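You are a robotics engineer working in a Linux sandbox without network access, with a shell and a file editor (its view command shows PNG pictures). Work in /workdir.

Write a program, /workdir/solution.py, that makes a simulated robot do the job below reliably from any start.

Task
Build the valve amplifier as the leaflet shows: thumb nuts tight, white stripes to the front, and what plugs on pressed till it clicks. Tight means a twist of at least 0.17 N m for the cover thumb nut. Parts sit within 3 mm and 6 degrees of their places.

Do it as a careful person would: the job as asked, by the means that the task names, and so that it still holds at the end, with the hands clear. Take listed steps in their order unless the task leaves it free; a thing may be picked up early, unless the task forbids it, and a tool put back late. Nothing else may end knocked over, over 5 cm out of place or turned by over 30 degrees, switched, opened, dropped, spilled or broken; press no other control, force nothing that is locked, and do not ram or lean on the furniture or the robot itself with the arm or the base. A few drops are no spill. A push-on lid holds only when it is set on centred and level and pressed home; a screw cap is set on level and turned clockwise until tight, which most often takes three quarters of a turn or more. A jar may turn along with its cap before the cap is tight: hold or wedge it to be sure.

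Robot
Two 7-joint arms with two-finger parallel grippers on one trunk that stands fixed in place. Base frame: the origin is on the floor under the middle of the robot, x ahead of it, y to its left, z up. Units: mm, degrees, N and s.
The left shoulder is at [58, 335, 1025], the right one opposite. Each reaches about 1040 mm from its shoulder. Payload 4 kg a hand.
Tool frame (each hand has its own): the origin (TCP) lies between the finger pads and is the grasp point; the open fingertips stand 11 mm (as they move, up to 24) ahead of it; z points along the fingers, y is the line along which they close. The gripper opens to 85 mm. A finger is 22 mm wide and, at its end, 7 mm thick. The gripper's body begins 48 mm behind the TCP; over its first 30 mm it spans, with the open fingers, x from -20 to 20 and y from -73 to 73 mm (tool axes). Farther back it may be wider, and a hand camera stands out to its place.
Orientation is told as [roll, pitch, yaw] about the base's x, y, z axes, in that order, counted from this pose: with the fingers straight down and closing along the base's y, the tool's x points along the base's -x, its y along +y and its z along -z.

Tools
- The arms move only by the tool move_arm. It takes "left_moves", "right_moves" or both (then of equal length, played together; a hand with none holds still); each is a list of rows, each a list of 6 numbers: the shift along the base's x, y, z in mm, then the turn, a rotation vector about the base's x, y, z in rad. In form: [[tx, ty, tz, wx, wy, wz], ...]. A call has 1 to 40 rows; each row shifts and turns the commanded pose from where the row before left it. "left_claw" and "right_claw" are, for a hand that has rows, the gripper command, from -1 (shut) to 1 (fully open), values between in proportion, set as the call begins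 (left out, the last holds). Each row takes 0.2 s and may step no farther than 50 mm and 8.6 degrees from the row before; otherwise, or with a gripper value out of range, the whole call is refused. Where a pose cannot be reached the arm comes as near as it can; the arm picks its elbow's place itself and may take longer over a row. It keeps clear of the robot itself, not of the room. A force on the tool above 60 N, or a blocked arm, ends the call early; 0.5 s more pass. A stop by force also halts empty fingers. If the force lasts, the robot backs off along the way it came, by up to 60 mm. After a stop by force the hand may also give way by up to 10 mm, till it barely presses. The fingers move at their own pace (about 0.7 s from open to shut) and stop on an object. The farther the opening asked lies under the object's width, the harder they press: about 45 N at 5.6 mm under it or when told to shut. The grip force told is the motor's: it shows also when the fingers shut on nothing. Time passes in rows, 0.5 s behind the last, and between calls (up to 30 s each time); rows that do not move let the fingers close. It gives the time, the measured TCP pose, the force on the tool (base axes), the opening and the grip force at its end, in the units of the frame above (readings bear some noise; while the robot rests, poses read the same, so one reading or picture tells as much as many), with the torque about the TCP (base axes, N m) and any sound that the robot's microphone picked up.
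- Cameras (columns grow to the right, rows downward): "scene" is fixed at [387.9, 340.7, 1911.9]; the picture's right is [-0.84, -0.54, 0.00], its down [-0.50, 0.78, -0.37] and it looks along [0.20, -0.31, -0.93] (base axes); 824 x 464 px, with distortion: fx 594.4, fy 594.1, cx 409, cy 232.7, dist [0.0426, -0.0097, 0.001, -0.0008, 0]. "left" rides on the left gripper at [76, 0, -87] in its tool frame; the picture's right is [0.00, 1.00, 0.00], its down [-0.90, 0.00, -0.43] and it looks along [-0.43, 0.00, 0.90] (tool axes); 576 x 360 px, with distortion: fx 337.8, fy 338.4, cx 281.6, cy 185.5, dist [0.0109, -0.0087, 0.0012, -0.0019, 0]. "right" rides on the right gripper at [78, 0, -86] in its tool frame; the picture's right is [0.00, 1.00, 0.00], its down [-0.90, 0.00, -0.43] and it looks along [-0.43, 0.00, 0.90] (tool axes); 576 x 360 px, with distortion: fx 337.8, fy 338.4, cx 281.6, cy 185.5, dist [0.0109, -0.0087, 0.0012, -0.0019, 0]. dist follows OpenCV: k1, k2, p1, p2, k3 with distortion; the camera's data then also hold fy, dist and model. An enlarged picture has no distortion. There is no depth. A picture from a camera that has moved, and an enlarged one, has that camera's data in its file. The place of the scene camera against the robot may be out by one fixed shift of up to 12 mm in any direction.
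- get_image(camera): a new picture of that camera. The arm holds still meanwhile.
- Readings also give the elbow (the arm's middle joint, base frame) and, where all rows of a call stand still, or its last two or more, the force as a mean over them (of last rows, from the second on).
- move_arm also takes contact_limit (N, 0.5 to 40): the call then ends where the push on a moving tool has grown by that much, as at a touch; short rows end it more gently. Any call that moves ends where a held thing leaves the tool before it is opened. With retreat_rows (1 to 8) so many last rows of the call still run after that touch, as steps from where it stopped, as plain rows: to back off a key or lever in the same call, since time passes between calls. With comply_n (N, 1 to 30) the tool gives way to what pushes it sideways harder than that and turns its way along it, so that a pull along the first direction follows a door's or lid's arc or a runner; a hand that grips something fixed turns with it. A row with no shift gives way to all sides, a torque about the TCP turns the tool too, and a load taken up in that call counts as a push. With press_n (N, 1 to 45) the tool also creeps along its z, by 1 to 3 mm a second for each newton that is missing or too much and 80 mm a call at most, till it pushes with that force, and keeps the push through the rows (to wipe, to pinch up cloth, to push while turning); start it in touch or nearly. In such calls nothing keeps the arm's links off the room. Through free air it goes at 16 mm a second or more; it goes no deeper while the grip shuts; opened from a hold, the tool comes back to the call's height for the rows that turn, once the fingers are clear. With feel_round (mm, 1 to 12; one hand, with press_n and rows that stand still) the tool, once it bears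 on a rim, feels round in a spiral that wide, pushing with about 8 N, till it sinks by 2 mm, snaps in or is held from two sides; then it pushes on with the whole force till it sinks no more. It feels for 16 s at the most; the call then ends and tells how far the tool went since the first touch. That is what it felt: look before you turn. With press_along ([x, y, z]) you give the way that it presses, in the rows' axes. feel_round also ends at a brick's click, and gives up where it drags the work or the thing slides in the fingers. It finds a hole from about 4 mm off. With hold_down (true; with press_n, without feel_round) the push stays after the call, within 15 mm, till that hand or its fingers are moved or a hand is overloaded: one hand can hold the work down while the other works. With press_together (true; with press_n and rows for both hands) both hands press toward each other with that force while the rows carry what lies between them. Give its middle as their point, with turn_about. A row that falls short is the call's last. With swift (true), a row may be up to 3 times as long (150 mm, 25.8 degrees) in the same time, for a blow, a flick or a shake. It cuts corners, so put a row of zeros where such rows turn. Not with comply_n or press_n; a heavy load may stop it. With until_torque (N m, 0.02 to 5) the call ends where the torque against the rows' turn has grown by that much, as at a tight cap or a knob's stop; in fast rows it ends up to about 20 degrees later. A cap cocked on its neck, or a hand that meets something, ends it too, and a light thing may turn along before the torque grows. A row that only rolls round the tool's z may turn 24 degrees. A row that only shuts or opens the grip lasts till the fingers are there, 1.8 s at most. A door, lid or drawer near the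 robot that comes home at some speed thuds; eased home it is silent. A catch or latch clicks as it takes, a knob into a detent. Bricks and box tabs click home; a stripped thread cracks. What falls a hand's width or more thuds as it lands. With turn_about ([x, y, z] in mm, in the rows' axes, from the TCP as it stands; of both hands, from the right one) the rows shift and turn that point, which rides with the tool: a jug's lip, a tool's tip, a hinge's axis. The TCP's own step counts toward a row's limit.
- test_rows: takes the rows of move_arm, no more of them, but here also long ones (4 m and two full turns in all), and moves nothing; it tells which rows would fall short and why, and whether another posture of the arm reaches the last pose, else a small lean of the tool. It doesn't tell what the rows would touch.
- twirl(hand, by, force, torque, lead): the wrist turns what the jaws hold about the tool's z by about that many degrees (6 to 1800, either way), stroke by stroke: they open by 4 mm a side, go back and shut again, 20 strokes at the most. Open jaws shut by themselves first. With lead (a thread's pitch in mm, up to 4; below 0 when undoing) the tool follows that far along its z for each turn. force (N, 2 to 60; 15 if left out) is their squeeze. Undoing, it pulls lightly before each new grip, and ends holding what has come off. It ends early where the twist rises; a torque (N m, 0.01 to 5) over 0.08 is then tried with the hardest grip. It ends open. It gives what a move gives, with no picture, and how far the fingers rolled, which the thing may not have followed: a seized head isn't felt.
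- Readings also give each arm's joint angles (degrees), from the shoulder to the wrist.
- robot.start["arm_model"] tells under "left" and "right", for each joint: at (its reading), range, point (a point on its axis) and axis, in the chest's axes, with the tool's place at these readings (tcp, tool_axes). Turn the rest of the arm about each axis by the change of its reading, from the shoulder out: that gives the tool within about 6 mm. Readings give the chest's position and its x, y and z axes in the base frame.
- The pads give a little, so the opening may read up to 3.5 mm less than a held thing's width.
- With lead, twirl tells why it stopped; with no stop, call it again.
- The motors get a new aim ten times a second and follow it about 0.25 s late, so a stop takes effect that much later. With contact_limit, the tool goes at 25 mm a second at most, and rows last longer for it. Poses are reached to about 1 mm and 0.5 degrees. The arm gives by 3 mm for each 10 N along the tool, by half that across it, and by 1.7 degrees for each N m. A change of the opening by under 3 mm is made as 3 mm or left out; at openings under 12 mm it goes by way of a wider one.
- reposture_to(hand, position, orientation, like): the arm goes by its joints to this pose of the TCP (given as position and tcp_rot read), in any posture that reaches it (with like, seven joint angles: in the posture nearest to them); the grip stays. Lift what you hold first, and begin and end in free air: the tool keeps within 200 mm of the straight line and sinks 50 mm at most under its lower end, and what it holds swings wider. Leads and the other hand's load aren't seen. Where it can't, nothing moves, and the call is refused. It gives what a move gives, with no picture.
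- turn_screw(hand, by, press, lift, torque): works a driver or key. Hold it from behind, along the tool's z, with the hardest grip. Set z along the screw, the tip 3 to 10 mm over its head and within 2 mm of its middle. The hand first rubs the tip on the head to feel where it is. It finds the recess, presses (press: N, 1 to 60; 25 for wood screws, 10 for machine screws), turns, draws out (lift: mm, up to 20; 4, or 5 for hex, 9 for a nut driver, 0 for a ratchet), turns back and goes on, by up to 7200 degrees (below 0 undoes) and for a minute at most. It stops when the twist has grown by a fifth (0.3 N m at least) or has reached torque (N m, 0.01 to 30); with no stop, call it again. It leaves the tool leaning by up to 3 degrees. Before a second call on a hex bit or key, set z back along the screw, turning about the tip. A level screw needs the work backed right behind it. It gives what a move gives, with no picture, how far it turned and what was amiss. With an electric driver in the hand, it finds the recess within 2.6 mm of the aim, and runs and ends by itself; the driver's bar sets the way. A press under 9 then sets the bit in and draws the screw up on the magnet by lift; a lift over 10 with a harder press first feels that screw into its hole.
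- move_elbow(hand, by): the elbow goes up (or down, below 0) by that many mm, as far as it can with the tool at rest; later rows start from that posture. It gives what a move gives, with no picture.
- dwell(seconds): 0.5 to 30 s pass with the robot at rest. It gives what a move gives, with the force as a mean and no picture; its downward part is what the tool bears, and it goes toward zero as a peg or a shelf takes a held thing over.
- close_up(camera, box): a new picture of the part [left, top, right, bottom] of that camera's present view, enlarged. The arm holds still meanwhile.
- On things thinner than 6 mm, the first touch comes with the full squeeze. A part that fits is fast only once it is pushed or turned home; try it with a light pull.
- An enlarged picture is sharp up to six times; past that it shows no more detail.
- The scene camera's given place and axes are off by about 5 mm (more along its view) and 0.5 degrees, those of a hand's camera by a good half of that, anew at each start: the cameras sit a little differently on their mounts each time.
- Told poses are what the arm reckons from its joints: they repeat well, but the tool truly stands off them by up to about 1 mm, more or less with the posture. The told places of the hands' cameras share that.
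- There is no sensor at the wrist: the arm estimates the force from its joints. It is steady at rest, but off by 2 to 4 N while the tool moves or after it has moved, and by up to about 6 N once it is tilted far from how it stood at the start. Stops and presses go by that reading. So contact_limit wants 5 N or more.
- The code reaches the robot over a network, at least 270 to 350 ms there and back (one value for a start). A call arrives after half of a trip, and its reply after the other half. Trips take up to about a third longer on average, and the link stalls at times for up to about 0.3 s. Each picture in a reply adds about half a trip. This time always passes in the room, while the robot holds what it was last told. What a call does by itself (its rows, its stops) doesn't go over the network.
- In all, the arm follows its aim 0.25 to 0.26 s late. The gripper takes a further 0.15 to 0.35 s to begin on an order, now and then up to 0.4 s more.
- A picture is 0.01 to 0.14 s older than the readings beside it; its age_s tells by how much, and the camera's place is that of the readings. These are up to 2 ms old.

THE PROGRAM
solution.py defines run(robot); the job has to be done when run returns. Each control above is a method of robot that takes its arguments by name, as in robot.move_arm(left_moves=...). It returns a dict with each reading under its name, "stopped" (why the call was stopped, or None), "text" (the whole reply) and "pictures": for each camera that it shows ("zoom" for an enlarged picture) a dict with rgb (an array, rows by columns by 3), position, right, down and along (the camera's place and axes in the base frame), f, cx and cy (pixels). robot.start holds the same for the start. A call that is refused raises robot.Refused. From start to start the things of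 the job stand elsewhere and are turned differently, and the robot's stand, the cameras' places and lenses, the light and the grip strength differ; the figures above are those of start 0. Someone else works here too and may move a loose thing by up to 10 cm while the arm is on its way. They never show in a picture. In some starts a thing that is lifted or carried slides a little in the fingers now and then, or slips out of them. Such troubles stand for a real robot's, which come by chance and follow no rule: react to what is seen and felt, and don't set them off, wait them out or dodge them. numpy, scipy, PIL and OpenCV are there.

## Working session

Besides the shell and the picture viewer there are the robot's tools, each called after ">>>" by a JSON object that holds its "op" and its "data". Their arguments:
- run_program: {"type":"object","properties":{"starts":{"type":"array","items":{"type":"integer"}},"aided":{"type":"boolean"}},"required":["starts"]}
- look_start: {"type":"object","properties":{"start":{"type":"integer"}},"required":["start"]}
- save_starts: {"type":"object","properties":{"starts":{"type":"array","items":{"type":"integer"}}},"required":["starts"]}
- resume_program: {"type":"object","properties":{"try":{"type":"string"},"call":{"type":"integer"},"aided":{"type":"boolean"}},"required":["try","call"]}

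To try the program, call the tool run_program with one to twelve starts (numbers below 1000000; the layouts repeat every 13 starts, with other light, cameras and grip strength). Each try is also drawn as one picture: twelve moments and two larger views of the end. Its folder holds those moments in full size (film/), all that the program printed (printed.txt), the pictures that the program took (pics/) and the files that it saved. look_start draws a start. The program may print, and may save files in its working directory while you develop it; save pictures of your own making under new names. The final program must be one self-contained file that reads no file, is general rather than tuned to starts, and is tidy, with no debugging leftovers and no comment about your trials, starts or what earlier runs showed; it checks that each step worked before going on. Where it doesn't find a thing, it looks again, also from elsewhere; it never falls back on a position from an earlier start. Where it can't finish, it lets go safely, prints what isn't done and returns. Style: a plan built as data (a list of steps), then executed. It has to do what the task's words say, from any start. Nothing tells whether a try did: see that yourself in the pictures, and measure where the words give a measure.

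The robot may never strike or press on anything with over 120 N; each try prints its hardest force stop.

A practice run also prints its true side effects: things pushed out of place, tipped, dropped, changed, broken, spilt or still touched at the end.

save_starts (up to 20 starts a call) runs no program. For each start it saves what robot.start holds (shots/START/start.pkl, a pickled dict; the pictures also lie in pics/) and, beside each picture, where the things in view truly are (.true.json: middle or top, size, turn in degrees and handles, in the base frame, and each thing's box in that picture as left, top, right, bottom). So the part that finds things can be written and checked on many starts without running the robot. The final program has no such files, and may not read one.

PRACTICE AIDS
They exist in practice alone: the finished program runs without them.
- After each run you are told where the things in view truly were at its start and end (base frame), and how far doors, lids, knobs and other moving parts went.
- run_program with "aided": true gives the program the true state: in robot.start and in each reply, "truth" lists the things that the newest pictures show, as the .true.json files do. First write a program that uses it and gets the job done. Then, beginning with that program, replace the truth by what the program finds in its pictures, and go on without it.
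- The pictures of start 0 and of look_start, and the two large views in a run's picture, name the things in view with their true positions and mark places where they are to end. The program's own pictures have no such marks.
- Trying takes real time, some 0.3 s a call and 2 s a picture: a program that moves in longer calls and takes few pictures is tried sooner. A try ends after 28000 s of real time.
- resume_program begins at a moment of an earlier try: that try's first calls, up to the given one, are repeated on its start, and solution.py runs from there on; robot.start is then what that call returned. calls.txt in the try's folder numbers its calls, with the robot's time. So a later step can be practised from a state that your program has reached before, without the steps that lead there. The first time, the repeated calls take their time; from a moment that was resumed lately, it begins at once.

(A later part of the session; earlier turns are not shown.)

```bash
cd /workdir; cat src/40_view.py src/20_shape.py
```

```text
# ---------------------------------------------------------------------------
# Pictures, and fitting a shape to its edges in them
# ---------------------------------------------------------------------------

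class View:
    """A picture without distortion, and the pose of its camera (x right, y down, z ahead)."""

    def __init__(self, picture):
        self.hands, self.tool, self.width = [], None, None  # the hand that took it: as a body, and as its readings
        u, _, vt = np.linalg.svd(np.c_[picture["right"], picture["down"], picture["along"]])
        self.pose = self.told = pose(u @ vt, picture["position"])
        self.f, self.centre = picture["f"], np.array([picture["cx"], picture["cy"]])
        self.rgb = cv2.GaussianBlur(np.asarray(picture["rgb"], np.float32), (0, 0), 0.7)
        self.size, self.softer = np.array(self.rgb.shape[1::-1]), {}

    @property
    def eye(self):
        return self.pose[:3, 3]

    def project(self, points):
        p = (np.asarray(points, float) - self.eye) @ self.pose[:3, :3]
        return p[..., :2] / np.maximum(p[..., 2:], 1e-3) * self.f + self.centre

    def rays(self, pixels):
        p = (np.asarray(pixels, float) - self.centre) / self.f
        return unit(np.concatenate([p, np.ones_like(p[..., :1])], -1) @ self.pose[:3, :3].T)

    def grain(self, points):
        """The size of a pixel in mm at these points."""
        return (np.asarray(points, float) - self.eye) @ self.pose[:3, 2] / self.f

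    def shows(self, pixels, margin=2):
        return np.all((pixels >= margin) & (pixels <= self.size - 1 - margin), axis=-1)

    def holds(self, body):
        """Whether some of the body may be in the picture."""
        grain = self.grain(body.middle)
        return grain > 0 and self.shows(self.project(body.middle), -body.shape.radius / grain)

    def blurred(self, pixels):
        if pixels not in self.softer:
            self.softer[pixels] = cv2.GaussianBlur(self.rgb, (0, 0), pixels)
        return self.softer[pixels]

    def sample(self, pixels, image=None):
        image = self.rgb if image is None else image
        flat = np.asarray(pixels, np.float32).reshape(-1, 2)
        padded = np.resize(flat, (-(-len(flat) // 1024), 1024, 2))
        values = cv2.remap(image, padded, None, cv2.INTER_LINEAR, borderMode=cv2.BORDER_REPLICATE)
        return values.reshape(-1, *image.shape[2:])[:len(flat)].reshape(*pixels.shape[:-1], *image.shape[2:])


class Outline:
    """The edges of a body that a view should show, with the change of colour expected across each."""

    def __init__(self, view, body, others, spacing):
        self.view = view
        local, tangents = body.shape.edges(apply(inverse(body.pose), view.eye), spacing)
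        points = apply(body.pose, local)
        keep = view.shows(view.project(points), 4) & (view.grain(points) > 0)
        self.local, self.tangents = local[keep], tangents[keep]
        points, pixels, normals = self.at(body.pose)
        grain, reach = view.grain(points), np.linalg.norm(points - view.eye, axis=1)
        beside = normals * np.maximum(0.3 / grain, 1.0)[:, None]
        (d0, m0, o0), (d1, m1, o1) = (trace([body, *others, *view.hands], view.eye, view.rays(pixels + side * beside))
                                      for side in (-1, 1))
        slack = 2.5 + 3 * grain
        own = ((o0 == 0) & (np.abs(d0 - reach) < slack + 2)) | ((o1 == 0) & (np.abs(d1 - reach) < slack + 2))
        hidden = ((o0 != 0) & (d0 < reach - 2)) | ((o1 != 0) & (d1 < reach - 2)) | (np.minimum(d0, d1) < reach - slack - 3)
        step = PALETTE[m1] - PALETTE[m0]
        vague = SHINY[m0] | SHINY[m1] | (m0 < 0) | (m1 < 0)
        clear = (m0 != m1) & (vague | (np.linalg.norm(step, axis=1) > 30))
        sides = np.c_[m0, m1]
        unsure = np.isin(sides, [MATERIAL["glass"], MATERIAL["pins"]]).any(1) & ((o0 != o1) | SHINY[sides].all(1))
        keep = own & ~hidden & clear & ~unsure
        self.local, self.tangents = self.local[keep], self.tangents[keep]
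        self.step, self.vague = unit(step[keep]), (vague | (np.abs(step.mean(1)) < 20))[keep]
        self.strength = np.where(vague, 26, np.clip(0.25 * np.linalg.norm(step, axis=1), 13, 26))[keep]

    def at(self, T):
        """The edge points with the body at this pose, their pixels and their normals in the picture."""
        points = apply(T, self.local)
        pixels = self.view.project(points)
        along = unit(self.view.project(points + 0.1 * self.tangents @ T[:3, :3].T) - pixels)
        return points, pixels, np.c_[-along[:, 1], along[:, 0]]

    def responses(self, T, reach):
        """How much the picture looks like each edge, at offsets (mm) across it."""
        points, pixels, normals = self.at(T)
        grain = self.view.grain(points)
        pitch = max(np.median(grain) * 0.7, reach / 25)
        count = int(np.ceil(reach / pitch)) + 3
        offsets = np.arange(-count, count + 1) * pitch
        spots = pixels[:, None] + normals[:, None] * (offsets / grain[:, None])[..., None]
        along = np.c_[normals[:, 1], -normals[:, 0]][:, None]
        colours = sum(self.view.sample(spots + k * along) for k in (-1.5, 0, 1.5)) / 3
        change = (colours[:, 4:] - colours[:, :-4] + colours[:, 3:-1] - colours[:, 1:-3]) / 1.5
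        signed = np.maximum(np.einsum("ijk,ik->ij", change, self.step), 0)
        response = np.where(self.vague[:, None], 0.7 * np.linalg.norm(change, axis=2), signed)
        return offsets[2:-2], response * self.view.shows(spots[:, 2:-2])

    def measure(self, T, reach):
        """For each edge point: the offset (mm) of the likeliest edge nearby, and its weight."""
        offsets, response = self.responses(T, reach)
        inner = response[:, 1:-1]
        peak = (inner >= response[:, :-2]) & (inner > response[:, 2:])
        merit = peak * inner / (inner + 60) * np.exp(-0.5 * (offsets[1:-1] / reach) ** 2)
        rows, best = np.arange(len(response)), merit.argmax(1) + 1
        before, here, after = (response[rows, best + k] for k in (-1, 0, 1))
        fraction = np.clip(0.5 * (after - before) / np.maximum(2 * here - before - after, 1e-6), -0.5, 0.5)
        weight = np.clip(1.3 * here / self.strength - 0.3, 0, 1) * (merit.max(1) > 0)
        return offsets[best] + fraction * (offsets[1] - offsets[0]), weight

    def jacobian(self, T, about):
        """How each edge point moves across its edge (mm) with a shift, and a turn about a point."""
        points, pixels, normals = self.at(T)
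        slant = -np.sum(normals * (pixels - self.view.centre), axis=1) / self.view.f
        across = np.c_[normals, slant] @ self.view.pose[:3, :3].T
        return np.c_[across, np.cross(points - about, across)]


@dataclass
class Fit:
    pose: np.ndarray
    support: float = 0.0  # the share of the expected edges that were seen
    count: int = 0  # how many edge points were seen
    information: np.ndarray = None  # inverse covariance of the pose, about the shape's middle


def belief(shifts, turns, axes=np.eye(3)):
    """The inverse covariance of a pose with these deviations (mm, degrees) along and about the axes."""
    frame = np.kron(np.eye(2), axes)
    return frame @ np.diag(1 / np.r_[np.broadcast_to(shifts, 3), np.radians(np.broadcast_to(turns, 3))] ** 2) @ frame.T


def fit_edges(views, body, prior, others=(), reaches=(3, 2, 1, 0.6), spacing=2.0):
    """Moves a body till its edges lie on those of the pictures. The others may hide it or lie behind it."""
    T, start, about = body.pose, body.pose, body.middle
    views = [view for view in views if view.holds(body)]
    fit = Fit(T)
    for reach in reaches:
        outlines = [Outline(view, Body(body.shape, T), others, spacing) for view in views]
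        outlines = [outline for outline in outlines if len(outline.local) > 3]
        if not outlines:
            return Fit(T)
        for _ in range(2):
            rows, offsets, weights, noise = [], [], [], []
            for outline in outlines:
                grain = np.median(outline.view.grain(apply(T, outline.local)))
                offset, weight = outline.measure(T, max(reach, 1.5 * grain))
                rows.append(outline.jacobian(T, about))
                offsets.append(offset)
                weights.append(weight)
                noise.append(np.full(len(offset), max(0.15, 0.5 * grain)))
            J, offsets, weights, noise = np.vstack(rows), *map(np.concatenate, (offsets, weights, noise))
            so_far, step = motion(start, T, about), np.zeros(6)
            for scale in (reach, reach / 2, reach / 3, reach / 4):
                misfit = (offsets - J @ step) / np.maximum(scale, noise)
                w = weights / (1 + misfit ** 2) ** 2 / (3 * np.maximum(noise, scale / 2)) ** 2
                information = J.T @ (J * w[:, None])
                step = np.linalg.solve(information + prior, J.T @ (w * offsets) - prior @ so_far)
            T = twist(step, about) @ T
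        seen = weights * (np.abs(offsets - J @ step) < 3 * noise)
        fit = Fit(T, seen.sum() / len(seen), int(seen.sum()), information)
    return fit


def slide_to_edges(views, body, motions, others=(), blur=1.0):
    """The pose, out of those that these small motions give, whose edges show best. blur is in mm."""
    poses = np.asarray(motions) @ body.pose
    scores = np.zeros(len(poses))
    for view in (view for view in views if view.holds(body)):
        outline = Outline(view, body, others, max(2.0, body.shape.radius / 30))
        if len(outline.local) > 3:
            points, _, normals = outline.at(body.pose)
            soft = max(1, blur / np.median(view.grain(points)))
            image = view.blurred(round(2 * soft) / 2)
            pixels = view.project(carried(poses, outline.local))
            change = view.sample(pixels + soft * normals, image) - view.sample(pixels - soft * normals, image)
            response = np.where(outline.vague, 0.7 * np.linalg.norm(change, axis=2), np.sum(change * outline.step, 2))
            scores += np.sum(np.tanh(response / 40) * view.shows(pixels), 1)
    return poses[scores.argmax()] if scores.any() else body.pose


def lattice(reach, pitch, axes=np.eye(3)):
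    """Shifts on a grid, up to the reach along each of the axes."""
    steps = [np.arange(-(r // pitch), r // pitch + 1) * pitch for r in np.broadcast_to(reach, 3)]
    return np.array([shift(axes @ offset) for offset in itertools.product(*steps)])


# ---------------------------------------------------------------------------
# Shapes: turned profiles, boxes and painted marks
# ---------------------------------------------------------------------------

# How each material may look, the commonest look first (then in shade or in glare): its colour in an
# evenly exposed picture, and how much its brightness and its two hues vary.
LOOKS = {
    "mat": [(168, 143, 103, .13, .025, .03), (110, 92, 66, .22, .03, .035), (56, 46, 33, .3, .04, .05)],
    "table": [(165, 94, 60, .16, .05, .04), (190, 133, 99, .13, .07, .04), (100, 56, 38, .3, .07, .05)],
    "plate": [(218, 207, 156, .1, .025, .045), (170, 153, 102, .2, .03, .04)],
    "wall": [(159, 147, 97, .23, .03, .045)],
    "cheek": [(115, 80, 54, .25, .05, .045)],
    "china": [(238, 238, 225, .1, .03, .035)],
    "china side": [(186, 178, 149, .16, .035, .065)],
    "hole": [(24, 23, 17, .47, .14, .14)],
    "groove": [(85, 80, 72, .35, .035, .035), (168, 168, 157, .22, .03, .03)],
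    "mark": [(205, 110, 100, .2, .15, .05)],
    "iron": [(76, 69, 59, .27, .05, .09), (154, 63, 15, .2, .1, .12)],
    "steel": [(172, 167, 146, .25, .045, .09)],
    "green top": [(76, 106, 91, .13, .065, .03), (130, 155, 140, .22, .05, .03)],
    "green": [(46, 64, 52, .22, .1, .04)],
    "brass": [(174, 139, 57, .17, .04, .07), (230, 220, 170, .12, .04, .12)],
    "brass side": [(100, 67, 23, .22, .06, .12)],
    "orange": [(211, 131, 62, .18, .09, .1), (108, 41, 9, .25, .1, .1), (48, 12, 3, .25, .12, .08)],
    "black": [(44, 36, 26, .32, .06, .1), (56, 53, 50, .38, .04, .04)],
    "stripe": [(215, 212, 200, .2, .05, .06)],
    "blue": [(62, 102, 172, .23, .11, .1), (121, 134, 166, .27, .08, .1), (45, 68, 84, .2, .12, .1)],
    "lid": [(224, 227, 221, .13, .04, .05), (112, 106, 97, .25, .04, .04)],
    "red": [(142, 44, 29, .25, .16, .08)],
    "brown": [(78, 45, 24, .3, .07, .07)],
    "glass": [(100, 94, 82, .38, .04, .05), (95, 62, 42, .3, .15, .06), (45, 37, 24, .2, .05, .07)],
    "mirror": [(120, 122, 121, .42, .035, .035), (62, 50, 40, .32, .09, .08), (195, 190, 170, .1, .03, .04)],
    "wood top": [(228, 209, 157, .11, .03, .045)],
    "wood": [(139, 109, 68, .26, .04, .045)],
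    "bore": [(85, 62, 32, .33, .05, .06)],
    "gloss": [(47, 44, 41, .15, .035, .03), (125, 105, 85, .4, .08, .1)],
    "pins": [(91, 83, 73, .45, .06, .06)],
    "finger": [(45, 44, 44, .5, .06, .06)],
    "rubber": [(30, 29, 29, .3, .06, .06)],
    "pad": [(140, 135, 135, .3, .06, .06)],
}
MATERIAL = {name: index for index, name in enumerate(LOOKS)}
PALETTE = np.float32([looks[0][:3] for looks in LOOKS.values()])
SHINY = np.array([name in ("steel", "mirror", "glass", "finger", "lid", "gloss", "pins") for name in LOOKS])
DOUBT = np.float32([0.4 if name == "glass" else 3.5 - 2 * shiny for name, shiny in zip(LOOKS, SHINY)])  # from one pixel


class Shape:
    """A solid in its own frame, which can be traced by rays and gives its edges.

    lathes: ((x, y), profile); a profile is r, z, material, r, z, ... and runs upward on the outside.
    boxes: (low corner, high corner, side material, top material).
    marks: thin boxes of paint, as (low corner, high corner, material).
    """

    def __init__(self, lathes=(), boxes=(), marks=()):
        self.lathes, self.boxes, self.marks = list(lathes), list(boxes), list(marks)
        bands = [(*centre, *profile[i:i + 2], *profile[i + 3:i + 5], MATERIAL[profile[i + 2]])
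                 for centre, profile in self.lathes for i in range(0, len(profile) - 2, 3)]
        self.bands = np.array(bands, float).reshape(-1, 7)
        blocks = self.boxes + [(low, high, paint, paint) for low, high, paint in self.marks]
        self.blocks = np.array([(*low, *high, MATERIAL[side], MATERIAL[top])
                                for low, high, side, top in blocks], float).reshape(-1, 8)
        x, y, r0, z0, r1, z1, _ = self.bands.T
        r = np.maximum(r0, r1)
        self.low = np.vstack([np.c_[x - r, y - r, np.minimum(z0, z1)], self.blocks[:, :3]]).min(0)
        self.high = np.vstack([np.c_[x + r, y + r, np.maximum(z0, z1)], self.blocks[:, 3:6]]).max(0)
        self.middle = (self.low + self.high) / 2
        self.radius = np.linalg.norm(self.high - self.low) / 2
        lows, highs = self.blocks[:, :3], self.blocks[:, 3:6]
        self.bounds = np.vstack([np.c_[x, y, (z0 + z1) / 2, np.hypot(r, (z1 - z0) / 2)],  # a ball round each piece
                                 np.c_[(lows + highs) / 2, np.linalg.norm(highs - lows, axis=1) / 2]])
        self.drums = self._drums()

    def plain(self):
        """The same without its marks."""
        return Shape(self.lathes, self.boxes) if self.marks else self

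    def _drums(self):
        """Upright cylinders (x, y, r, bottom, top) that enclose the turned parts."""
        drums = []
        for x, y, r0, z0, r1, z1, _ in self.bands:
            if z1 > z0:
                r = max(r0, r1)
                if drums and drums[-1][:2] == [x, y] and abs(drums[-1][2] - r) < 1.5 and drums[-1][4] >= z0:
                    drums[-1][2], drums[-1][4] = max(drums[-1][2], r), z1
                else:
                    drums.append([x, y, r, z0, z1])
        return np.array(drums, float).reshape(-1, 5)

    def gap(self, points):
        """The distance from each point to the solid, below zero inside it."""
        p = points[:, None, :]
        x, y, r, bottom, top = self.drums.T
        outside = np.stack([np.hypot(p[..., 0] - x, p[..., 1] - y) - r,
                            np.maximum(bottom - p[..., 2], p[..., 2] - top)], -1)
        boxes = self.blocks[:len(self.boxes)]
        gaps = [np.linalg.norm(np.maximum(d, 0), axis=-1) + np.minimum(d.max(-1), 0)
                for d in (outside, np.maximum(boxes[:, :3] - p, p - boxes[:, 3:6]))]
        return np.hstack(gaps).min(1)

    @functools.lru_cache(maxsize=None)
    def skin(self, spacing):
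        """Points spread over the surface, with their normals, materials and areas."""
        points, normals, materials, areas = [], [], [], []

        def spread(length, least=1):
            count = max(least, int(round(length / spacing)))
            return (np.arange(count) + 0.5) / count

        for x, y, r0, z0, r1, z1, material in self.bands:
            length = np.hypot(r1 - r0, z1 - z0)
            steps = spread(length)
            for ring, s in enumerate(steps):
                r = r0 + s * (r1 - r0)
                a = 2 * np.pi * spread(2 * np.pi * r, 4) + 2.4 * ring
                points.append(np.c_[x + r * np.cos(a), y + r * np.sin(a), z0 + s * (z1 - z0) + 0 * a])
                normals.append(np.c_[(z1 - z0) * np.cos(a), (z1 - z0) * np.sin(a), r0 - r1 + 0 * a] / length)
                materials.append(np.full(len(a), material))
                areas.append(np.full(len(a), 2 * np.pi * r * length / len(a) / len(steps)))
        for block, axis, end in itertools.product(self.blocks[:len(self.boxes)], range(3), (0, 1)):
            size = block[3:6] - block[:3]
            grid = np.array(list(itertools.product(*(spread(size[k]) if k != axis else [end] for k in range(3)))))
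            points.append(block[:3] + size * grid)
            normals.append(np.tile(np.eye(3)[axis] * (2 * end - 1), (len(grid), 1)))
            materials.append(np.full(len(grid), block[7] if (axis, end) == (2, 1) else block[6]))
            areas.append(np.full(len(grid), size.prod() / size[axis] / len(grid)))
        points, normals = np.vstack(points), np.vstack(normals)
        bare = np.ones(len(points), bool) if not (self.boxes and self.lathes) else self.gap(points + normals) > -0.5
        return points[bare], normals[bare], np.concatenate(materials).astype(int)[bare], np.concatenate(areas)[bare]

    @functools.lru_cache(maxsize=None)
    def hull(self, spacing):
        """Points on the surface and along its edges, to test for collisions."""
        points = np.vstack([self.skin(spacing)[0], self.edges(self.middle, spacing)[0]])
        points = points[self.gap(points) > -1]
        return points[np.unique(np.round(points / (0.6 * spacing)), axis=0, return_index=True)[1]]

    def trace(self, eye, rays):
        """The distance along each ray to the surface (inf for a miss), and the material there."""
        to_middles = self.bounds[:, :3] - eye
        met = (rays @ to_middles.T) ** 2 > np.sum(to_middles ** 2, 1) - self.bounds[:, 3] ** 2
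        ray, piece = np.nonzero(met[:, :len(self.bands)])
        box_ray, box = np.nonzero(met[:, len(self.bands):])
        rays = np.where(np.abs(rays) < 1e-9, 1e-9, rays)
        with np.errstate(all="ignore"):
            (x, y, r0, z0, r1, z1, band_material), (dx, dy, dz) = self.bands[piece].T, rays[ray].T
            ox, oy, flat = eye[0] - x, eye[1] - y, z1 == z0
            slope = (r1 - r0) / np.where(flat, 1, z1 - z0)
            r_eye = r0 + slope * (eye[2] - z0)
            a, b = dx * dx + dy * dy - (slope * dz) ** 2, ox * dx + oy * dy - r_eye * slope * dz
            root = np.sqrt(b * b - a * (ox * ox + oy * oy - r_eye ** 2))
            t = np.where(flat, (z0 - eye[2]) / dz, (-b - np.sign(z1 - z0) * root) / a)
            r, z = np.hypot(ox + t * dx, oy + t * dy), eye[2] + t * dz
            t[~np.where(flat, (r - r0) * (r - r1) <= 0, (z - z0) * (z - z1) <= 0)] = np.inf
        blocks = self.blocks[box].T
        ends = (blocks[:6].reshape(2, 3, -1) - eye[:, None]) / rays[box_ray].T
        enter, leave = np.minimum(*ends), np.maximum(*ends)
        t_box = functools.reduce(np.maximum, enter)
        t_box[t_box > functools.reduce(np.minimum, leave)] = np.inf
        ray, t = np.concatenate([ray, box_ray]), np.concatenate([t, t_box])
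        materials = np.concatenate([band_material, np.where(enter[2] == t_box, blocks[7], blocks[6])])
        hits = np.flatnonzero((t > 0) & (t < np.inf))
        hits = hits[np.argsort(-t[hits])]  # the nearest is written last
        depth, material = np.full(len(rays), np.inf), np.full(len(rays), -1)
        depth[ray[hits]], material[ray[hits]] = t[hits], materials[hits]
        return depth, material

    def edges(self, eye, spacing):
        """Points on the creases and on the outline as seen from the eye, with their tangents."""
        points, tangents = [], []

        def along(length):
            count = max(1, int(round(length / spacing)))
            return (np.arange(count) + 0.5) / count

        for x, y, r in {(x, y, (r, z)) for x, y, r0, z0, r1, z1, _ in self.bands
                        for r, z in ((r0, z0), (r1, z1)) if r > 0}:
            r, z = r
            a = 2 * np.pi * along(max(2 * np.pi * r, 12 * spacing))
            points.append(np.c_[x + r * np.cos(a), y + r * np.sin(a), z + 0 * a])
            tangents.append(np.c_[-np.sin(a), np.cos(a), 0 * a])
        for x, y, r0, z0, r1, z1, _ in self.bands:
            if z1 - z0 < 1.5:
                continue
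            s = along(np.hypot(r1 - r0, z1 - z0))
            r, z, slope = r0 + s * (r1 - r0), z0 + s * (z1 - z0), (r1 - r0) / (z1 - z0)
            cosine = (r0 + slope * (eye[2] - z0)) / max(np.hypot(eye[0] - x, eye[1] - y), 1e-6)
            if abs(cosine) < 1:
                for a in np.arctan2(eye[1] - y, eye[0] - x) + np.array([-1, 1]) * np.arccos(cosine):
                    points.append(np.c_[x + r * np.cos(a), y + r * np.sin(a), z])
                    tangents.append(np.tile(unit([slope * np.cos(a), slope * np.sin(a), 1]), (len(s), 1)))
        for block in self.blocks:
            low, size = block[:3], block[3:6] - block[:3]
            for axis, corner in itertools.product(range(3), itertools.product((0, 1), repeat=2)):
                across = np.insert(np.array(corner, float), axis, 0)
                if size[axis] > 1 and not np.any((size < 1) & (across == 1)):
                    direction = np.eye(3)[axis]
                    points.append(low + size * (across + np.outer(along(size[axis]), direction)))
                    tangents.append(np.tile(direction, (len(points[-1]), 1)))
        return np.vstack(points), np.vstack(tangents)


@dataclass(eq=False)
class Body:
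    """A shape at a pose in the base frame."""
    shape: Shape
    pose: np.ndarray

    @property
    def middle(self):
        return apply(self.pose, self.shape.middle)

    def gap(self, points):
        return self.shape.gap(apply(inverse(self.pose), points))


def trace(bodies, eye, rays):
    """For each ray: the distance to the first body met, its material and its number (-1 for none)."""
    depth, material, owner = np.full(len(rays), np.inf), np.full(len(rays), -1), np.full(len(rays), -1)
    for number, body in enumerate(bodies):
        to_middle = body.middle - eye
        near = np.flatnonzero(to_middle @ to_middle - (rays @ to_middle) ** 2 < body.shape.radius ** 2)
        if len(near):
            t, m = body.shape.trace(apply(inverse(body.pose), eye), rays[near] @ body.pose[:3, :3])
            closer = t < depth[near]
            depth[near[closer]], material[near[closer]], owner[near[closer]] = t[closer], m[closer], number
    return depth, material, owner
```

```bash
cd /workdir; cat lg.sh; ls runs | tail -12; for s in 143 144 145 146 147 148 149; do echo "=== $s"; grep -E "strokes|PRINT|== done" runs/020_start$s/log.txt | cut -c1-130 | head -22; done
```

```text
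#!/bin/bash
# lg.sh folder [pattern]: log without the mv lines
grep -v "    mv " runs/$1/log.txt | grep -E "${2:-.}" | cut -c1-${W:-190}
018_start4
019_start130
019_start131
019_start132
019_start133
020_start143
020_start144
020_start145
020_start146
020_start147
020_start148
020_start149
=== 143
[16 v10 21s] PRINT done: find the chassis and the parts
[16 v10 21s] == done; next: put on cover 1 cpu 68 real 156
[33 v15 82s] PRINT done: put on cover 1
[33 v15 82s] == done; next: put on cover 2 cpu 71 real 241
[51 v21 110s] PRINT done: put on cover 2
[51 v21 110s] == done; next: put on thumb nut 1 cpu 72 real 299
[82 v29 173s] PRINT   the thumb nut did not go into its place
[84 v29 177s] PRINT   the right hand did not get through: stopped in row 6 (right hand): the force on the tool passed its limit at
[86 v29 182s] PRINT   the right hand did not get through: stopped in row 2 (right hand): the arm was blocked (hand on something ou
[88 v29 186s] PRINT   the right hand did not get through: stopped in row 2 (right hand): the arm was blocked (hand on something ou
[110 v37 220s] PRINT   the chassis was not where it had been
[113 v38 228s] PRINT   the thumb nut sits badly between the fingers
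[113 v38 228s] PRINT FAILED put on thumb nut 1
[114 v38 231s] PRINT   a pose is out of the right hand's reach
[115 v38 234s] PRINT   a pose is out of the right hand's reach
[139 v44 271s] strokes left 38 213.86649242733407 110
[222 v45 479s] PRINT   a thumb nut is not on its stud
[234 v47 504s] PRINT   the thumb nut did not come up
[243 v49 518s] PRINT   the thumb nut did not come up
[243 v49 518s] PRINT FAILED tighten thumb nut 1
[263 v55 546s] PRINT done: put on thumb nut 2
[263 v55 546s] == done; next: tighten thumb nut 2 cpu 86 real 1529
=== 144
[16 v10 19s] PRINT done: find the chassis and the parts
[16 v10 19s] == done; next: put on cover 1 cpu 26 real 103
[33 v15 77s] PRINT done: put on cover 1
[33 v15 77s] == done; next: put on cover 2 cpu 28 real 184
[51 v21 107s] PRINT done: put on cover 2
[51 v21 107s] == done; next: put on thumb nut 1 cpu 30 real 245
[67 v26 132s] PRINT done: put on thumb nut 1
[67 v26 132s] == done; next: tighten thumb nut 1 cpu 32 real 294
[67 v26 132s] strokes left 22 221.26019202078567 120
[154 v27 332s] PRINT done: tighten thumb nut 1
[154 v27 332s] == done; next: put on thumb nut 2 cpu 33 real 841
[174 v33 362s] PRINT done: put on thumb nut 2
[174 v33 362s] == done; next: tighten thumb nut 2 cpu 35 real 889
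[174 v33 362s] strokes right 22 -94.39235458685948 140
[243 v34 524s] PRINT done: tighten thumb nut 2
[243 v34 524s] == done; next: put on fuse carrier 1 cpu 35 real 1341
[278 v43 581s] PRINT done: put on fuse carrier 1
[278 v43 581s] == done; next: put on capacitor 1 cpu 41 real 1486
[308 v53 630s] PRINT done: put on capacitor 1
[308 v53 630s] == done; next: put on capacitor 2 cpu 47 real 1592
[335 v63 673s] PRINT   no capacitor can be gripped
[336 v63 706s] PRINT   no capacitor can be gripped
=== 145
[16 v10 19s] PRINT done: find the chassis and the parts
[16 v10 19s] == done; next: put on cover 1 cpu 30 real 104
[23 v12 66s] PRINT   the fingers did not close on the cover
[42 v17 102s] PRINT done: put on cover 1
[42 v17 102s] == done; next: put on cover 2 cpu 33 real 236
[58 v22 130s] PRINT done: put on cover 2
[58 v22 130s] == done; next: put on thumb nut 1 cpu 34 real 297
[74 v27 153s] PRINT done: put on thumb nut 1
[74 v27 153s] == done; next: tighten thumb nut 1 cpu 37 real 344
[74 v27 153s] strokes left 30 231.27134442204198 130
[145 v28 339s] PRINT   a thumb nut is not on its stud
[155 v30 356s] PRINT   the thumb nut did not come up
[165 v32 375s] PRINT   the thumb nut did not come up
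[175 v34 393s] PRINT   the thumb nut did not come up
[183 v36 410s] PRINT   the fingers did not close on the thumb nut
[192 v38 423s] PRINT   the fingers did not close on the thumb nut
[192 v38 423s] PRINT FAILED tighten thumb nut 1
[211 v45 454s] PRINT   the chassis was not where it had been
[228 v49 487s] PRINT   the thumb nut did not come up
[238 v51 502s] PRINT   the thumb nut did not come up
[246 v53 518s] PRINT   the fingers did not close on the thumb nut
[259 v55 545s] PRINT   the thumb nut did not come up
=== 146
[16 v10 21s] PRINT done: find the chassis and the parts
[16 v10 21s] == done; next: put on cover 1 cpu 43 real 130
[33 v15 83s] PRINT done: put on cover 1
[33 v15 83s] == done; next: put on cover 2 cpu 45 real 216
[51 v21 114s] PRINT done: put on cover 2
[51 v21 114s] == done; next: put on thumb nut 1 cpu 46 real 277
[69 v26 147s] PRINT done: put on thumb nut 1
[69 v26 147s] == done; next: tighten thumb nut 1 cpu 49 real 336
[69 v26 147s] strokes left 22 235.08691059811898 140
[142 v27 324s] PRINT done: tighten thumb nut 1
[142 v27 324s] == done; next: put on thumb nut 2 cpu 50 real 870
[159 v32 350s] PRINT done: put on thumb nut 2
[159 v32 350s] == done; next: tighten thumb nut 2 cpu 52 real 914
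[159 v32 350s] strokes right 30 -100.56383685953065 130
[233 v33 533s] PRINT done: tighten thumb nut 2
[233 v33 533s] == done; next: put on fuse carrier 1 cpu 52 real 1477
[254 v38 568s] PRINT done: put on fuse carrier 1
[254 v38 568s] == done; next: put on capacitor 1 cpu 56 real 1583
[282 v47 618s] PRINT done: put on capacitor 1
[282 v47 618s] == done; next: put on capacitor 2 cpu 61 real 1684
[328 v63 701s] PRINT done: put on capacitor 2
[328 v63 701s] == done; next: put on rectifier 1 cpu 68 real 1857
=== 147
[17 v10 36s] PRINT done: find the chassis and the parts
[17 v10 36s] == done; next: put on cover 1 cpu 46 real 154
[34 v15 98s] PRINT done: put on cover 1
[34 v15 98s] == done; next: put on cover 2 cpu 49 real 240
[38 v16 107s] PRINT   the fingers met something on the way down to a cover
[56 v21 147s] PRINT done: put on cover 2
[56 v21 147s] == done; next: put on thumb nut 1 cpu 51 real 326
[74 v27 176s] PRINT done: put on thumb nut 1
[74 v27 176s] == done; next: tighten thumb nut 1 cpu 53 real 384
[74 v27 176s] strokes left 30 231.2666731793966 130
[223 v28 499s] PRINT   a thumb nut did not get tight
[224 v28 501s] strokes left 30 231.2449640535056 130
[361 v29 737s] PRINT   a thumb nut is not on its stud
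[371 v31 754s] PRINT   the thumb nut did not come up
[380 v33 773s] PRINT   the thumb nut did not come up
[390 v35 791s] PRINT   the thumb nut did not come up
[400 v37 811s] PRINT   the thumb nut did not come up
[400 v37 811s] PRINT FAILED tighten thumb nut 1
[415 v41 842s] PRINT   the thumb nut did not come up
[427 v44 861s] PRINT   the thumb nut did not come up
[437 v46 882s] PRINT   the thumb nut did not come up
[447 v48 898s] PRINT   the thumb nut did not come up
=== 148
[16 v10 20s] PRINT done: find the chassis and the parts
[16 v10 20s] == done; next: put on cover 1 cpu 29 real 106
[35 v15 94s] PRINT done: put on cover 1
[35 v15 94s] == done; next: put on cover 2 cpu 32 real 214
[51 v20 122s] PRINT done: put on cover 2
[51 v20 122s] == done; next: put on thumb nut 1 cpu 33 real 272
[69 v26 152s] PRINT done: put on thumb nut 1
[69 v26 152s] == done; next: tighten thumb nut 1 cpu 36 real 334
[69 v26 152s] strokes left 30 231.25436204447558 130
[145 v27 357s] PRINT   a thumb nut is not on its stud
[155 v29 374s] PRINT   the thumb nut did not come up
[165 v31 390s] PRINT   the thumb nut did not come up
[175 v33 406s] PRINT   the thumb nut did not come up
[188 v36 438s] PRINT   the thumb nut did not come up
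[197 v38 452s] PRINT   the thumb nut did not come up
[197 v38 452s] PRINT FAILED tighten thumb nut 1
[215 v45 482s] PRINT   the chassis was not where it had been
[239 v51 521s] PRINT done: put on thumb nut 2
[239 v51 521s] == done; next: tighten thumb nut 2 cpu 48 real 1309
[239 v51 521s] strokes right 22 -93.69485316498958 140
[317 v52 704s] PRINT done: tighten thumb nut 2
[317 v52 704s] == done; next: put on fuse carrier 1 cpu 49 real 1963
=== 149
[16 v10 20s] PRINT done: find the chassis and the parts
[16 v10 20s] == done; next: put on cover 1 cpu 31 real 110
[35 v16 83s] PRINT done: put on cover 1
[35 v16 83s] == done; next: put on cover 2 cpu 33 real 197
[51 v21 110s] PRINT done: put on cover 2
[51 v21 110s] == done; next: put on thumb nut 1 cpu 34 real 254
[59 v23 126s] PRINT   the right hand did not get through: stopped in row 8 (right hand): the held thing left the tool; the command
[80 v29 158s] PRINT done: put on thumb nut 1
[80 v29 158s] == done; next: tighten thumb nut 1 cpu 40 real 341
[80 v29 158s] strokes left 30 231.2884910445508 130
[159 v30 361s] PRINT done: tighten thumb nut 1
[159 v30 361s] == done; next: put on thumb nut 2 cpu 41 real 909
[221 v49 466s] PRINT done: put on thumb nut 2
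[221 v49 466s] == done; next: tighten thumb nut 2 cpu 52 real 1116
[221 v49 466s] strokes right 22 -94.27600738888003 140
[227 v50 477s] PRINT   a thumb nut is not on its stud
[232 v51 486s] PRINT   no thumb nut can be gripped
[233 v51 518s] PRINT   no thumb nut can be gripped
[234 v51 551s] PRINT   no thumb nut can be gripped
[235 v51 583s] PRINT   no thumb nut can be gripped
[236 v51 616s] PRINT   no thumb nut can be gripped
[236 v51 616s] PRINT FAILED tighten thumb nut 2
```

```bash
cd /workdir; awk -F'[][ ]' '$2>=120 && $2<=146' runs/020_start148/log.txt | cut -c1-230
```

```text
[120 v27 293s]     mv l 1 {'_claw': -1.0} at [754.9  88.  892.2] err [-0.8  0.4 -0.7] 0.3 F [ 0.5  1.5 -0.4] Mz 0.16 w 24.1 q [ 40  69  42  29 -10  80 -75] 
[121 v27 296s]     mv l 6 {'swift': True, 'orque': 0.55} at [758.9 108.1 891.9] err [-0.5  2.1  0. ] 0.4 F [-0.9  5.7 -1.1] Mz -0.16 w 24.1 q [-10  67 -56  46  26  64  53] 
[122 v27 298s]     mv l 1 {'_claw': -0.06} at [758.9 108.1 892. ] err [-0.5  2.1  0.1] 0.4 F [ 1.8  2.8 -2.3] Mz -0.13 w 40.0 q [-10  67 -56  46  26  64  53] 
[122 v27 298s] stroke 125 1.83 -0.16 -0.03
[123 v27 302s]     mv l 6 {'swift': True} at [755.5  87.3 892.3] err [-0.2 -0.3 -0.6] 0.2 F [ 1.4  2.3 -1.2] Mz -0.02 w 40.0 q [ 40  69  43  30 -11  80 -75] 
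[124 v27 304s]     mv l 1 {'_claw': -1.0} at [755.2  88.3 892.1] err [-0.5  0.7 -0.8] 0.3 F [-0.4  3.6 -0.7] Mz 0.03 w 24.1 q [ 40  69  43  30 -11  80 -75] 
[125 v27 307s]     mv l 6 {'swift': True, 'orque': 0.55} at [758.9 107.7 891.9] err [-0.5  1.7  0. ] 0.6 F [-1.5  3.5  1.9] Mz -0.12 w 24.1 q [ -9  67 -53  47  24  63  54] 
[126 v27 309s]     mv l 1 {'_claw': -0.06} at [758.9 107.8 892. ] err [-0.5  1.8  0.1] 0.5 F [ 1.5  0.2 -0.2] Mz -0.08 w 40.0 q [ -9  67 -53  47  24  63  54] 
[126 v27 309s] stroke 125 1.49 -0.12 -0.04
[127 v27 313s]     mv l 6 {'swift': True} at [755.4  86.9 891.6] err [-0.3 -0.7 -1.3] 0.2 F [ 3.3 -1.1 -3. ] Mz 0.19 w 40.0 q [ 40  69  43  30 -10  80 -75] 
[128 v27 315s]     mv l 1 {'_claw': -1.0} at [754.7  87.6 892.5] err [-1.   0.  -0.4] 0.3 F [ 0.3  0.5 -2.4] Mz 0.21 w 24.1 q [ 40  69  43  30 -10  80 -75] 
[129 v27 318s]     mv l 6 {'swift': True, 'orque': 0.55} at [758.8 108.5 892.3] err [-0.6  2.5  0.4] 0.7 F [-1.8  4.8 -0.2] Mz -0.36 w 24.1 q [-10  68 -59  46  31  65  51] 
[130 v27 320s]     mv l 1 {'_claw': -0.06} at [758.8 108.5 892.2] err [-0.6  2.5  0.3] 0.6 F [ 2.2  1.2 -1.9] Mz -0.33 w 39.6 q [-10  68 -59  46  31  65  51] 
[130 v27 320s] stroke 125 1.14 -0.36 -0.03
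[131 v27 324s]     mv l 6 {'swift': True} at [755.1  87.2 893. ] err [-0.6 -0.4  0.1] 0.4 F [ 2.2 -1.2 -0.5] Mz 0.03 w 40.0 q [ 40  69  42  29 -10  80 -75] 
[132 v27 326s]     mv l 1 {'_claw': -1.0} at [754.8  87.4 892.8] err [-0.9 -0.2 -0.1] 0.3 F [ 1.4 -1.4  0.3] Mz 0.08 w 24.5 q [ 40  69  42  29 -10  80 -75] 
[133 v27 329s]     mv l 6 {'swift': True, 'orque': 0.55} at [759.  108.4 892.4] err [-0.4  2.4  0.5] 0.7 F [-1.2  2.4  2.4] Mz -0.17 w 24.1 q [-10  68 -59  46  31  65  51] 
[134 v27 331s]     mv l 1 {'_claw': -0.06} at [758.9 108.4 892.3] err [-0.5  2.4  0.4] 0.7 F [1.6 0.  0.1] Mz -0.15 w 39.6 q [-10  68 -59  46  30  65  51] 
[134 v27 331s] stroke 125 0.79 -0.17 -0.02
[135 v27 335s]     mv l 6 {'swift': True} at [755.8  87.  892.5] err [ 0.1 -0.6 -0.4] 0.3 F [ 0.2  1.2 -0.4] Mz -0.04 w 39.6 q [ 40  69  43  29 -10  80 -75] 
[136 v27 337s]     mv l 1 {'_claw': -1.0} at [754.5  87.1 892.7] err [-1.2 -0.5 -0.2] 0.4 F [-2.2  1.7  1. ] Mz -0.02 w 24.5 q [ 40  69  43  28 -10  81 -75] 
[137 v27 340s]     mv l 6 {'swift': True, 'orque': 0.55} at [758.6 109.  893. ] err [-0.8  3.   1.1] 0.5 F [-2.8  6.5  1.3] Mz -0.14 w 24.5 q [-10  68 -59  46  30  65  51] 
[138 v27 342s]     mv l 1 {'_claw': -0.06} at [758.6 108.9 892.9] err [-0.8  2.9  1. ] 0.5 F [ 1.4  1.6 -1.1] Mz -0.13 w 40.0 q [-10  68 -59  46  30  65  51] 
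[138 v27 342s] stroke 125 0.44 -0.14 -0.01
[139 v27 346s]     mv l 6 {'swift': True} at [755.3  86.8 892.4] err [-0.4 -0.8 -0.5] 0.3 F [ 3.9 -1.7 -1.3] Mz 0.13 w 40.0 q [ 40  69  42  29 -10  80 -75] 
[140 v27 348s]     mv l 1 {'_claw': -1.0} at [754.8  86.8 893.1] err [-0.9 -0.8  0.2] 0.3 F [ 2.3 -2.4  0.2] Mz 0.18 w 24.5 q [ 40  69  42  28 -10  81 -75] 
[141 v27 350s]   call move_arm {'swift': True, 'until_torque': 0.55} stopped in row 3 (left hand): the held thing left the tool; the commanded pose is now the measured one [] [1.8, 0.8, -2.1] 0.0 []
[141 v27 350s]     mv l 6 {'swift': True, 'orque': 0.55} at [751.6  95.3 900.5] err [ -7.8 -10.7   8.6] 70.0 F [ 1.8  0.8 -2.1] Mz 0.02 w 0.0 q [ 25  46   6  72  10  33 -26] 
[142 v27 352s]     mv l 3 {} at [753.   94.9 900.5] err [ 1.1 -2.6  8.6] 0.6 F [-1.2  0.9  7.2] Mz 0.1 w 0.0 q [ 22  46   2  73  10  32 -20] 
[143 v27 354s]     mv l 1 {'_claw': -0.06} at [753.   95.1 900.3] err [ 1.1 -2.4  8.4] 0.7 F [ 2.9  1.3 -2. ] Mz -0.05 w 40.0 q [ 22  46   2  73  10  32 -20] 
[143 v27 354s] stroke 60 0.28 0.1 0.15
[144 v27 356s]     mv l 3 {'swift': True} at [756.4  86.6 893.2] err [ 0.7 -1.   0.3] 0.5 F [ 2.1  0.4 -1.6] Mz 0.05 w 40.0 q [ 40  69  46  29 -14  80 -74] 
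[145 v27 357s]     mv l 1 {'_claw': -1.0} at [755.6  85.3 900.5] err [-0.1 -2.3  7.6] 0.5 F [-2.  -1.3  6.9] Mz 0.01 w 0.0 q [ 40  69  46  28 -13  81 -74] 
[145 v27 357s] 
[145 v27 357s] PRINT   a thumb nut is not on its stud
```

```bash
cd /workdir; grep -E "stroke " runs/020_start147/log.txt | cut -c1-80 | awk '{printf "%s %s %s %s | ", $5,$6,$7,$8} END {print ""}'; grep -E "stroke " runs/020_start149/log.txt | cut -c1-80 | awk '{printf "%s %s %s %s | ", $5,$6,$7,$8} END {print ""}';  grep -E "stroke " runs/020_start146/log.txt | cut -c1-80 | awk '{printf "%s %s %s %s | ", $5,$6,$7,$8} END {print ""}'; awk -F'[][ ]' '$2>=159 && $2<=228' runs/020_start149/log.txt | grep -v "    mv" | cut -c1-200
```

```text
125 5.65 -0.16 0.03 | 125 5.31 -0.1 0.01 | 125 4.96 -0.04 0.05 | 125 4.61 -0.07 -0.03 | 125 4.26 0.01 -0.01 | 125 3.92 -0.06 0.02 | 125 3.57 0.04 -0.01 | 125 3.22 -0.3 -0.23 | 125 2.87 0.2 0.24 | 125 2.53 -0.15 -0.02 | 125 2.18 0.07 -0.11 | 125 1.83 -0.03 0.12 | 125 1.49 -0.16 -0.2 | 125 1.14 -0.02 0.0 | 125 0.79 -0.21 -0.01 | 125 0.44 -0.25 0.01 | 34 0.35 0.02 0.15 | 69 0.16 -0.17 -0.12 | 27 0.08 -0.22 0.04 | 27 0.01 -0.24 -0.02 | 27 0 -0.04 -0.05 | 31 0 -0.11 -0.04 | 26 0 -0.11 0.12 | 25 0 -0.04 -0.04 | 30 0 0.06 0.01 | 27 0 -0.12 0.01 | 27 0 -0.13 -0.09 | 23 0 -0.09 0.05 | 24 0 0.19 0.0 | 28 0 -0.03 -0.17 | 25 0 -0.06 -0.1 | 25 0 -0.15 -0.04 | 32 0 -0.2 -0.14 | 29 0 -0.02 0.1 | 37 0 0.01 -0.07 | 20 0 -0.02 0.09 | 27 0 0.04 0.03 | 35 0 -0.08 0.0 | 35 0 0.01 0.03 | 29 0 -0.18 -0.17 | 46 0 -0.05 -0.14 | 29 0 -0.27 -0.21 | 30 0 0.03 -0.04 | 27 0 -0.32 -0.07 | 28 0 0.03 -0.08 | 23 0 -0.21 -0.17 | 25 0 -0.16 -0.06 | 27 0 0.02 0.13 | 23 0 -0.06 -0.14 | 27 0 -0.18 0.07 | 25 0 -0.2 0.08 | 27 0 -0.02 -0.03 | 27 0 -0.03 -0.01 | 25 0 -0.06 -0.02 | 24 0 0.2 0.08 | 25 0 0.01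 -0.15 | 26 0 0.03 -0.08 | 28 0 -0.08 -0.02 | 
125 5.65 0.13 0.07 | 125 5.31 0.18 -0.14 | 125 4.96 0.29 0.06 | 125 4.61 0.2 -0.09 | 125 4.26 0.01 -0.09 | 125 3.92 0.0 0.01 | 125 3.57 -0.02 -0.06 | 125 3.22 0.17 -0.08 | 125 2.87 0.19 -0.06 | 125 2.53 0.08 -0.06 | 125 2.18 0.14 -0.12 | 125 1.83 0.29 -0.13 | 125 1.49 0.32 0.1 | 125 1.14 0.22 -0.04 | 125 0.79 0.07 -0.01 | 125 0.44 0.4 0.04 | 125 0.1 0.15 -0.04 | 45 0 0.65 0.39 | 
135 5.62 0.02 0.0 | 135 5.25 -0.04 0.04 | 135 4.87 0.09 0.01 | 135 4.5 0.01 0.03 | 135 4.12 -0.06 -0.03 | 135 3.75 -0.05 -0.07 | 135 3.37 -0.12 -0.2 | 135 3.0 -0.08 -0.1 | 135 2.62 0.04 0.11 | 135 2.25 -0.07 0.15 | 135 1.87 -0.21 0.03 | 135 1.5 0.01 -0.13 | 135 1.12 -0.01 0.05 | 135 0.75 0.0 0.01 | 135 0.37 -0.04 0.03 | 135 0 -0.01 0.02 | 135 0 0.44 0.4 | 125 5.65 0.2 0.0 | 125 5.31 0.14 0.13 | 125 4.96 0.39 0.02 | 125 4.61 0.07 -0.01 | 125 4.26 0.2 -0.17 | 125 3.92 0.37 0.12 | 125 3.57 0.24 0.07 | 125 3.22 0.18 0.02 | 125 2.87 0.43 0.11 | 125 2.53 0.27 -0.23 | 125 2.18 0.4 -0.1 | 125 1.83 0.32 0.15 | 125 1.49 0.15 -0.2 | 125 1.14 0.19 0.06 | 125 0.79 0.35 -0.06 | 125 0.44 0.25 0.01 | 109 0.14 0.55 0.38 | 
[159 v30 361s] PRINT done: tighten thumb nut 1
[159 v30 361s] == done; next: put on thumb nut 2 cpu 41 real 909
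[159 v30 361s] plan thumb nut [708.6   5.2 815.6] 8 right 23.5 margin 1.5 w 25 tilts 11 10 to [ 761.1 -137.6  860.4] 0 True
[162 v31 373s] review True thumb nut 9 [708.6   5.2 815.6] [ 8.2 -2.1  0.1] 0.24 16 2.6 4.3
[162 v31 373s] searched [('thumb nut', array([713.,   5., 823.]), 3)]
[162 v31 373s] plan thumb nut [712.8   5.  822.6] 3 right 7.9 margin 5.0 w 25 tilts 22 20 to [ 761.1 -137.6  860.4] 0 True
[164 v32 377s] review True thumb nut 5 [712.8   5.  822.6] [-2.8  0.8 -2.1] 0.52 35 3.7 3.2
[164 v32 377s] searched [('thumb nut', array([710.,   4., 816.]), 11)]
[164 v32 377s] plan thumb nut [710.1   4.2 816.1] 11 right 35.1 margin 1.5 w 25 tilts 11 0 to [ 656. -258.  760.] 0 False
[166 v33 387s] review True thumb nut 5 [710.1   4.2 816.1] [-0.6  0.   0.3] 0.59 42 2.5 2.7
[169 v34 391s] at grasp 0.62 56 4.1 [ 0.  -0.3  0.   0.1  0.3  0. ] hand off [0.4 0.5 0.1]
[173 v35 397s] held 0.19 12 [[-0.2 -0.1 -0.1] [-0.  -0.1  0. ]] 0.36 24 [[-2.8  0.4  3. ] [-0.1 19.3  0.2]]
[173 v35 397s] line up [-2.5 -4.3 18.3] 19.4 5.02
[175 v35 401s]   call move_arm {'contact_limit': 7} stopped in row 4 (right hand): the force on the tool changed by as much as was asked; the commanded pose now l [] [0.4, 0.5, -0.3] 20.5 []
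[175 v35 401s] lowered 7.2
[177 v35 404s] plan thumb nut [ 656. -258.  767.] 0 right 5.1 margin 9.0 w 25 tilts 20 20 to [ 761.1 -137.6  860.4] 0 True
[179 v36 406s] review True thumb nut 0 [ 656. -258.  767.] [2.4 1.8 0.1] 0.62 49 4.3 3.1
[182 v37 409s] at grasp 0.49 50 4.0 [-0.3 -0.1 -0.1 -0.1 -0.1 -0. ] hand off [-0.5  0.1  0.7]
[186 v38 415s] chassis 0.84 458 [ 0.3 -0.   0.1  0.   0.   0.1]
[186 v38 415s] held 0.61 62 [[ 0.1  0.5  0.1] [ 0.   0.2 -0. ]] 0.61 62 [[-7.8  0.1  7.7] [-0.  -6.8 -0.1]]
[186 v38 415s] line up [-0.9  0.4 28. ] 0.4 0.96
[188 v39 417s] chassis 0.82 422 [ 0.2 -0.2  0.4  0.  -0.  -0.1]
[188 v39 417s] held 0.63 65 [[ 0.   0.1  0. ] [ 0.1  0.  -0. ]] 0.56 60 [[ 4.9 -0.4 -5.6] [-0.2  8.6  0.3]]
[188 v39 417s] line up [-0.1 -0.1 15.6] 0.3 0.27
[190 v39 421s]   call move_arm {'contact_limit': 7} stopped in row 7 (right hand): the force on the tool changed by as much as was asked; the commanded pose now l [] [-1.1, 0.6, -0.4] 24.5 []
[190 v39 421s] lowered 10.6
[192 v40 422s] chassis 0.82 440 [-0.1 -0.2  0.1  0.   0.  -0. ]
[192 v40 422s] held 0.64 66 [[ 0.   0.  -0. ] [ 0.1  0.1 -0. ]] 0.43 46 [[ 4.4 -0.4 -6.1] [-0.  12.3  0. ]]
[192 v40 422s] line up [-0.1  0.4 19.7] 0.4 0.53
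[194 v41 424s] chassis 0.81 419 [-0.1  0.4 -0.2  0.  -0.   0.1]
[194 v41 424s] held 0.62 64 [[ 0.   0.  -0. ] [ 0.1  0.1  0. ]] 0.47 48 [[ 8.6 -0.  -7.2] [ 0.1  3.9 -0.1]]
[194 v41 424s] line up [-0.1 -0.5 16.4] 0.3 0.56
[196 v41 428s]   call move_arm {'contact_limit': 7} stopped in row 7 (right hand): the force on the tool changed by as much as was asked; the commanded pose now l [] [-1.0, 1.9, -0.3] 24.5 []
[196 v41 428s] lowered 10.8
[197 v41 434s]   call move_arm {'press_n': 9, 'press_along': [0, 0, -1], 'feel_round': 4} stopped in row 3 (right hand): it sank and bears again, or is held from two sides; the commanded pose is now t
[197 v41 434s] felt -1.4 [-3.1 -3.8]
[198 v41 435s] lowered 1.7
[201 v42 438s] chassis 0.82 288 [ 0.2  0.1 -0.2  0.  -0.  -0. ]
[201 v42 438s] check thumb nut True 0.29 29 [ 5.3 -2.5  4.8] 0.1 0.0
[203 v43 440s] chassis 0.79 96 [ 0.9 -0.4 -1.3 -0.  -0.  -0.3]
[203 v43 440s] check thumb nut True 0.12 11 [ 3.5 -3.6  5.7] 0.1 0.0
[205 v44 442s] chassis 0.82 139 [-0.4  0.5 -0.4 -0.  -0.   0.2]
[205 v44 442s] check thumb nut True 0.72 68 [ 3.7 -4.2  5. ] 0.2 0.0
[205 v44 442s] plan thumb nut [ 759.  -141.1  871.9] 0 right 5.6 margin 5.0 w 25 tilts 20 20 to [ 762.1 -137.3  858.9] 0 True
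[207 v45 448s] review True thumb nut 1 [ 759.  -141.1  871.9] [ 3.4  2.8 -2.9] 0.83 53 4.3 2.3
[210 v46 452s] at grasp 0.47 41 3.9 [ 0.5 -0.  -0.4  0.1 -0.2 -0. ] hand off [-0.1  0.3 -0.2]
[214 v47 457s] chassis 0.77 212 [-0.6 -1.1  1.  -0.  -0.   0.1]
[214 v47 457s] held 0.52 46 [[ 0.1 -0.3 -0.1] [ 0.  -0.1  0. ]] 0.39 38 [[  4.7   0.1 -12.6] [ -0.   16.3   0.1]]
[214 v47 457s] line up [-0.3  1.7 26.9] 0.4 1.75
[216 v48 459s] chassis 0.78 217 [ 0.1  0.1  0.1 -0.  -0.   0. ]
[216 v48 459s] held 0.57 51 [[-0.  -0.5 -0.1] [ 0.   0.   0. ]] 0.66 43 [[  2.9   0.   -4.9] [ -0.  -15.7  -0. ]]
[216 v48 459s] line up [ 0.3  0.1 15.6] 0.5 0.3
[218 v48 464s] lowered 2.2
[221 v49 466s] chassis 0.77 212 [ 0.1  0.4 -0.3 -0.  -0.  -0.1]
[221 v49 466s] check thumb nut True 0.75 66 [0.7 0.7 4. ] 0.0 -0.0
[221 v49 466s] PRINT done: put on thumb nut 2
[221 v49 466s] == done; next: tighten thumb nut 2 cpu 52 real 1116
[221 v49 466s] strokes right 22 -94.27600738888003 140
[223 v50 469s] chassis 0.8 339 [-0.3 -0.3  0.2  0.  -0.  -0.1]
[227 v50 477s] 
[227 v50 477s] PRINT   a thumb nut is not on its stud
```

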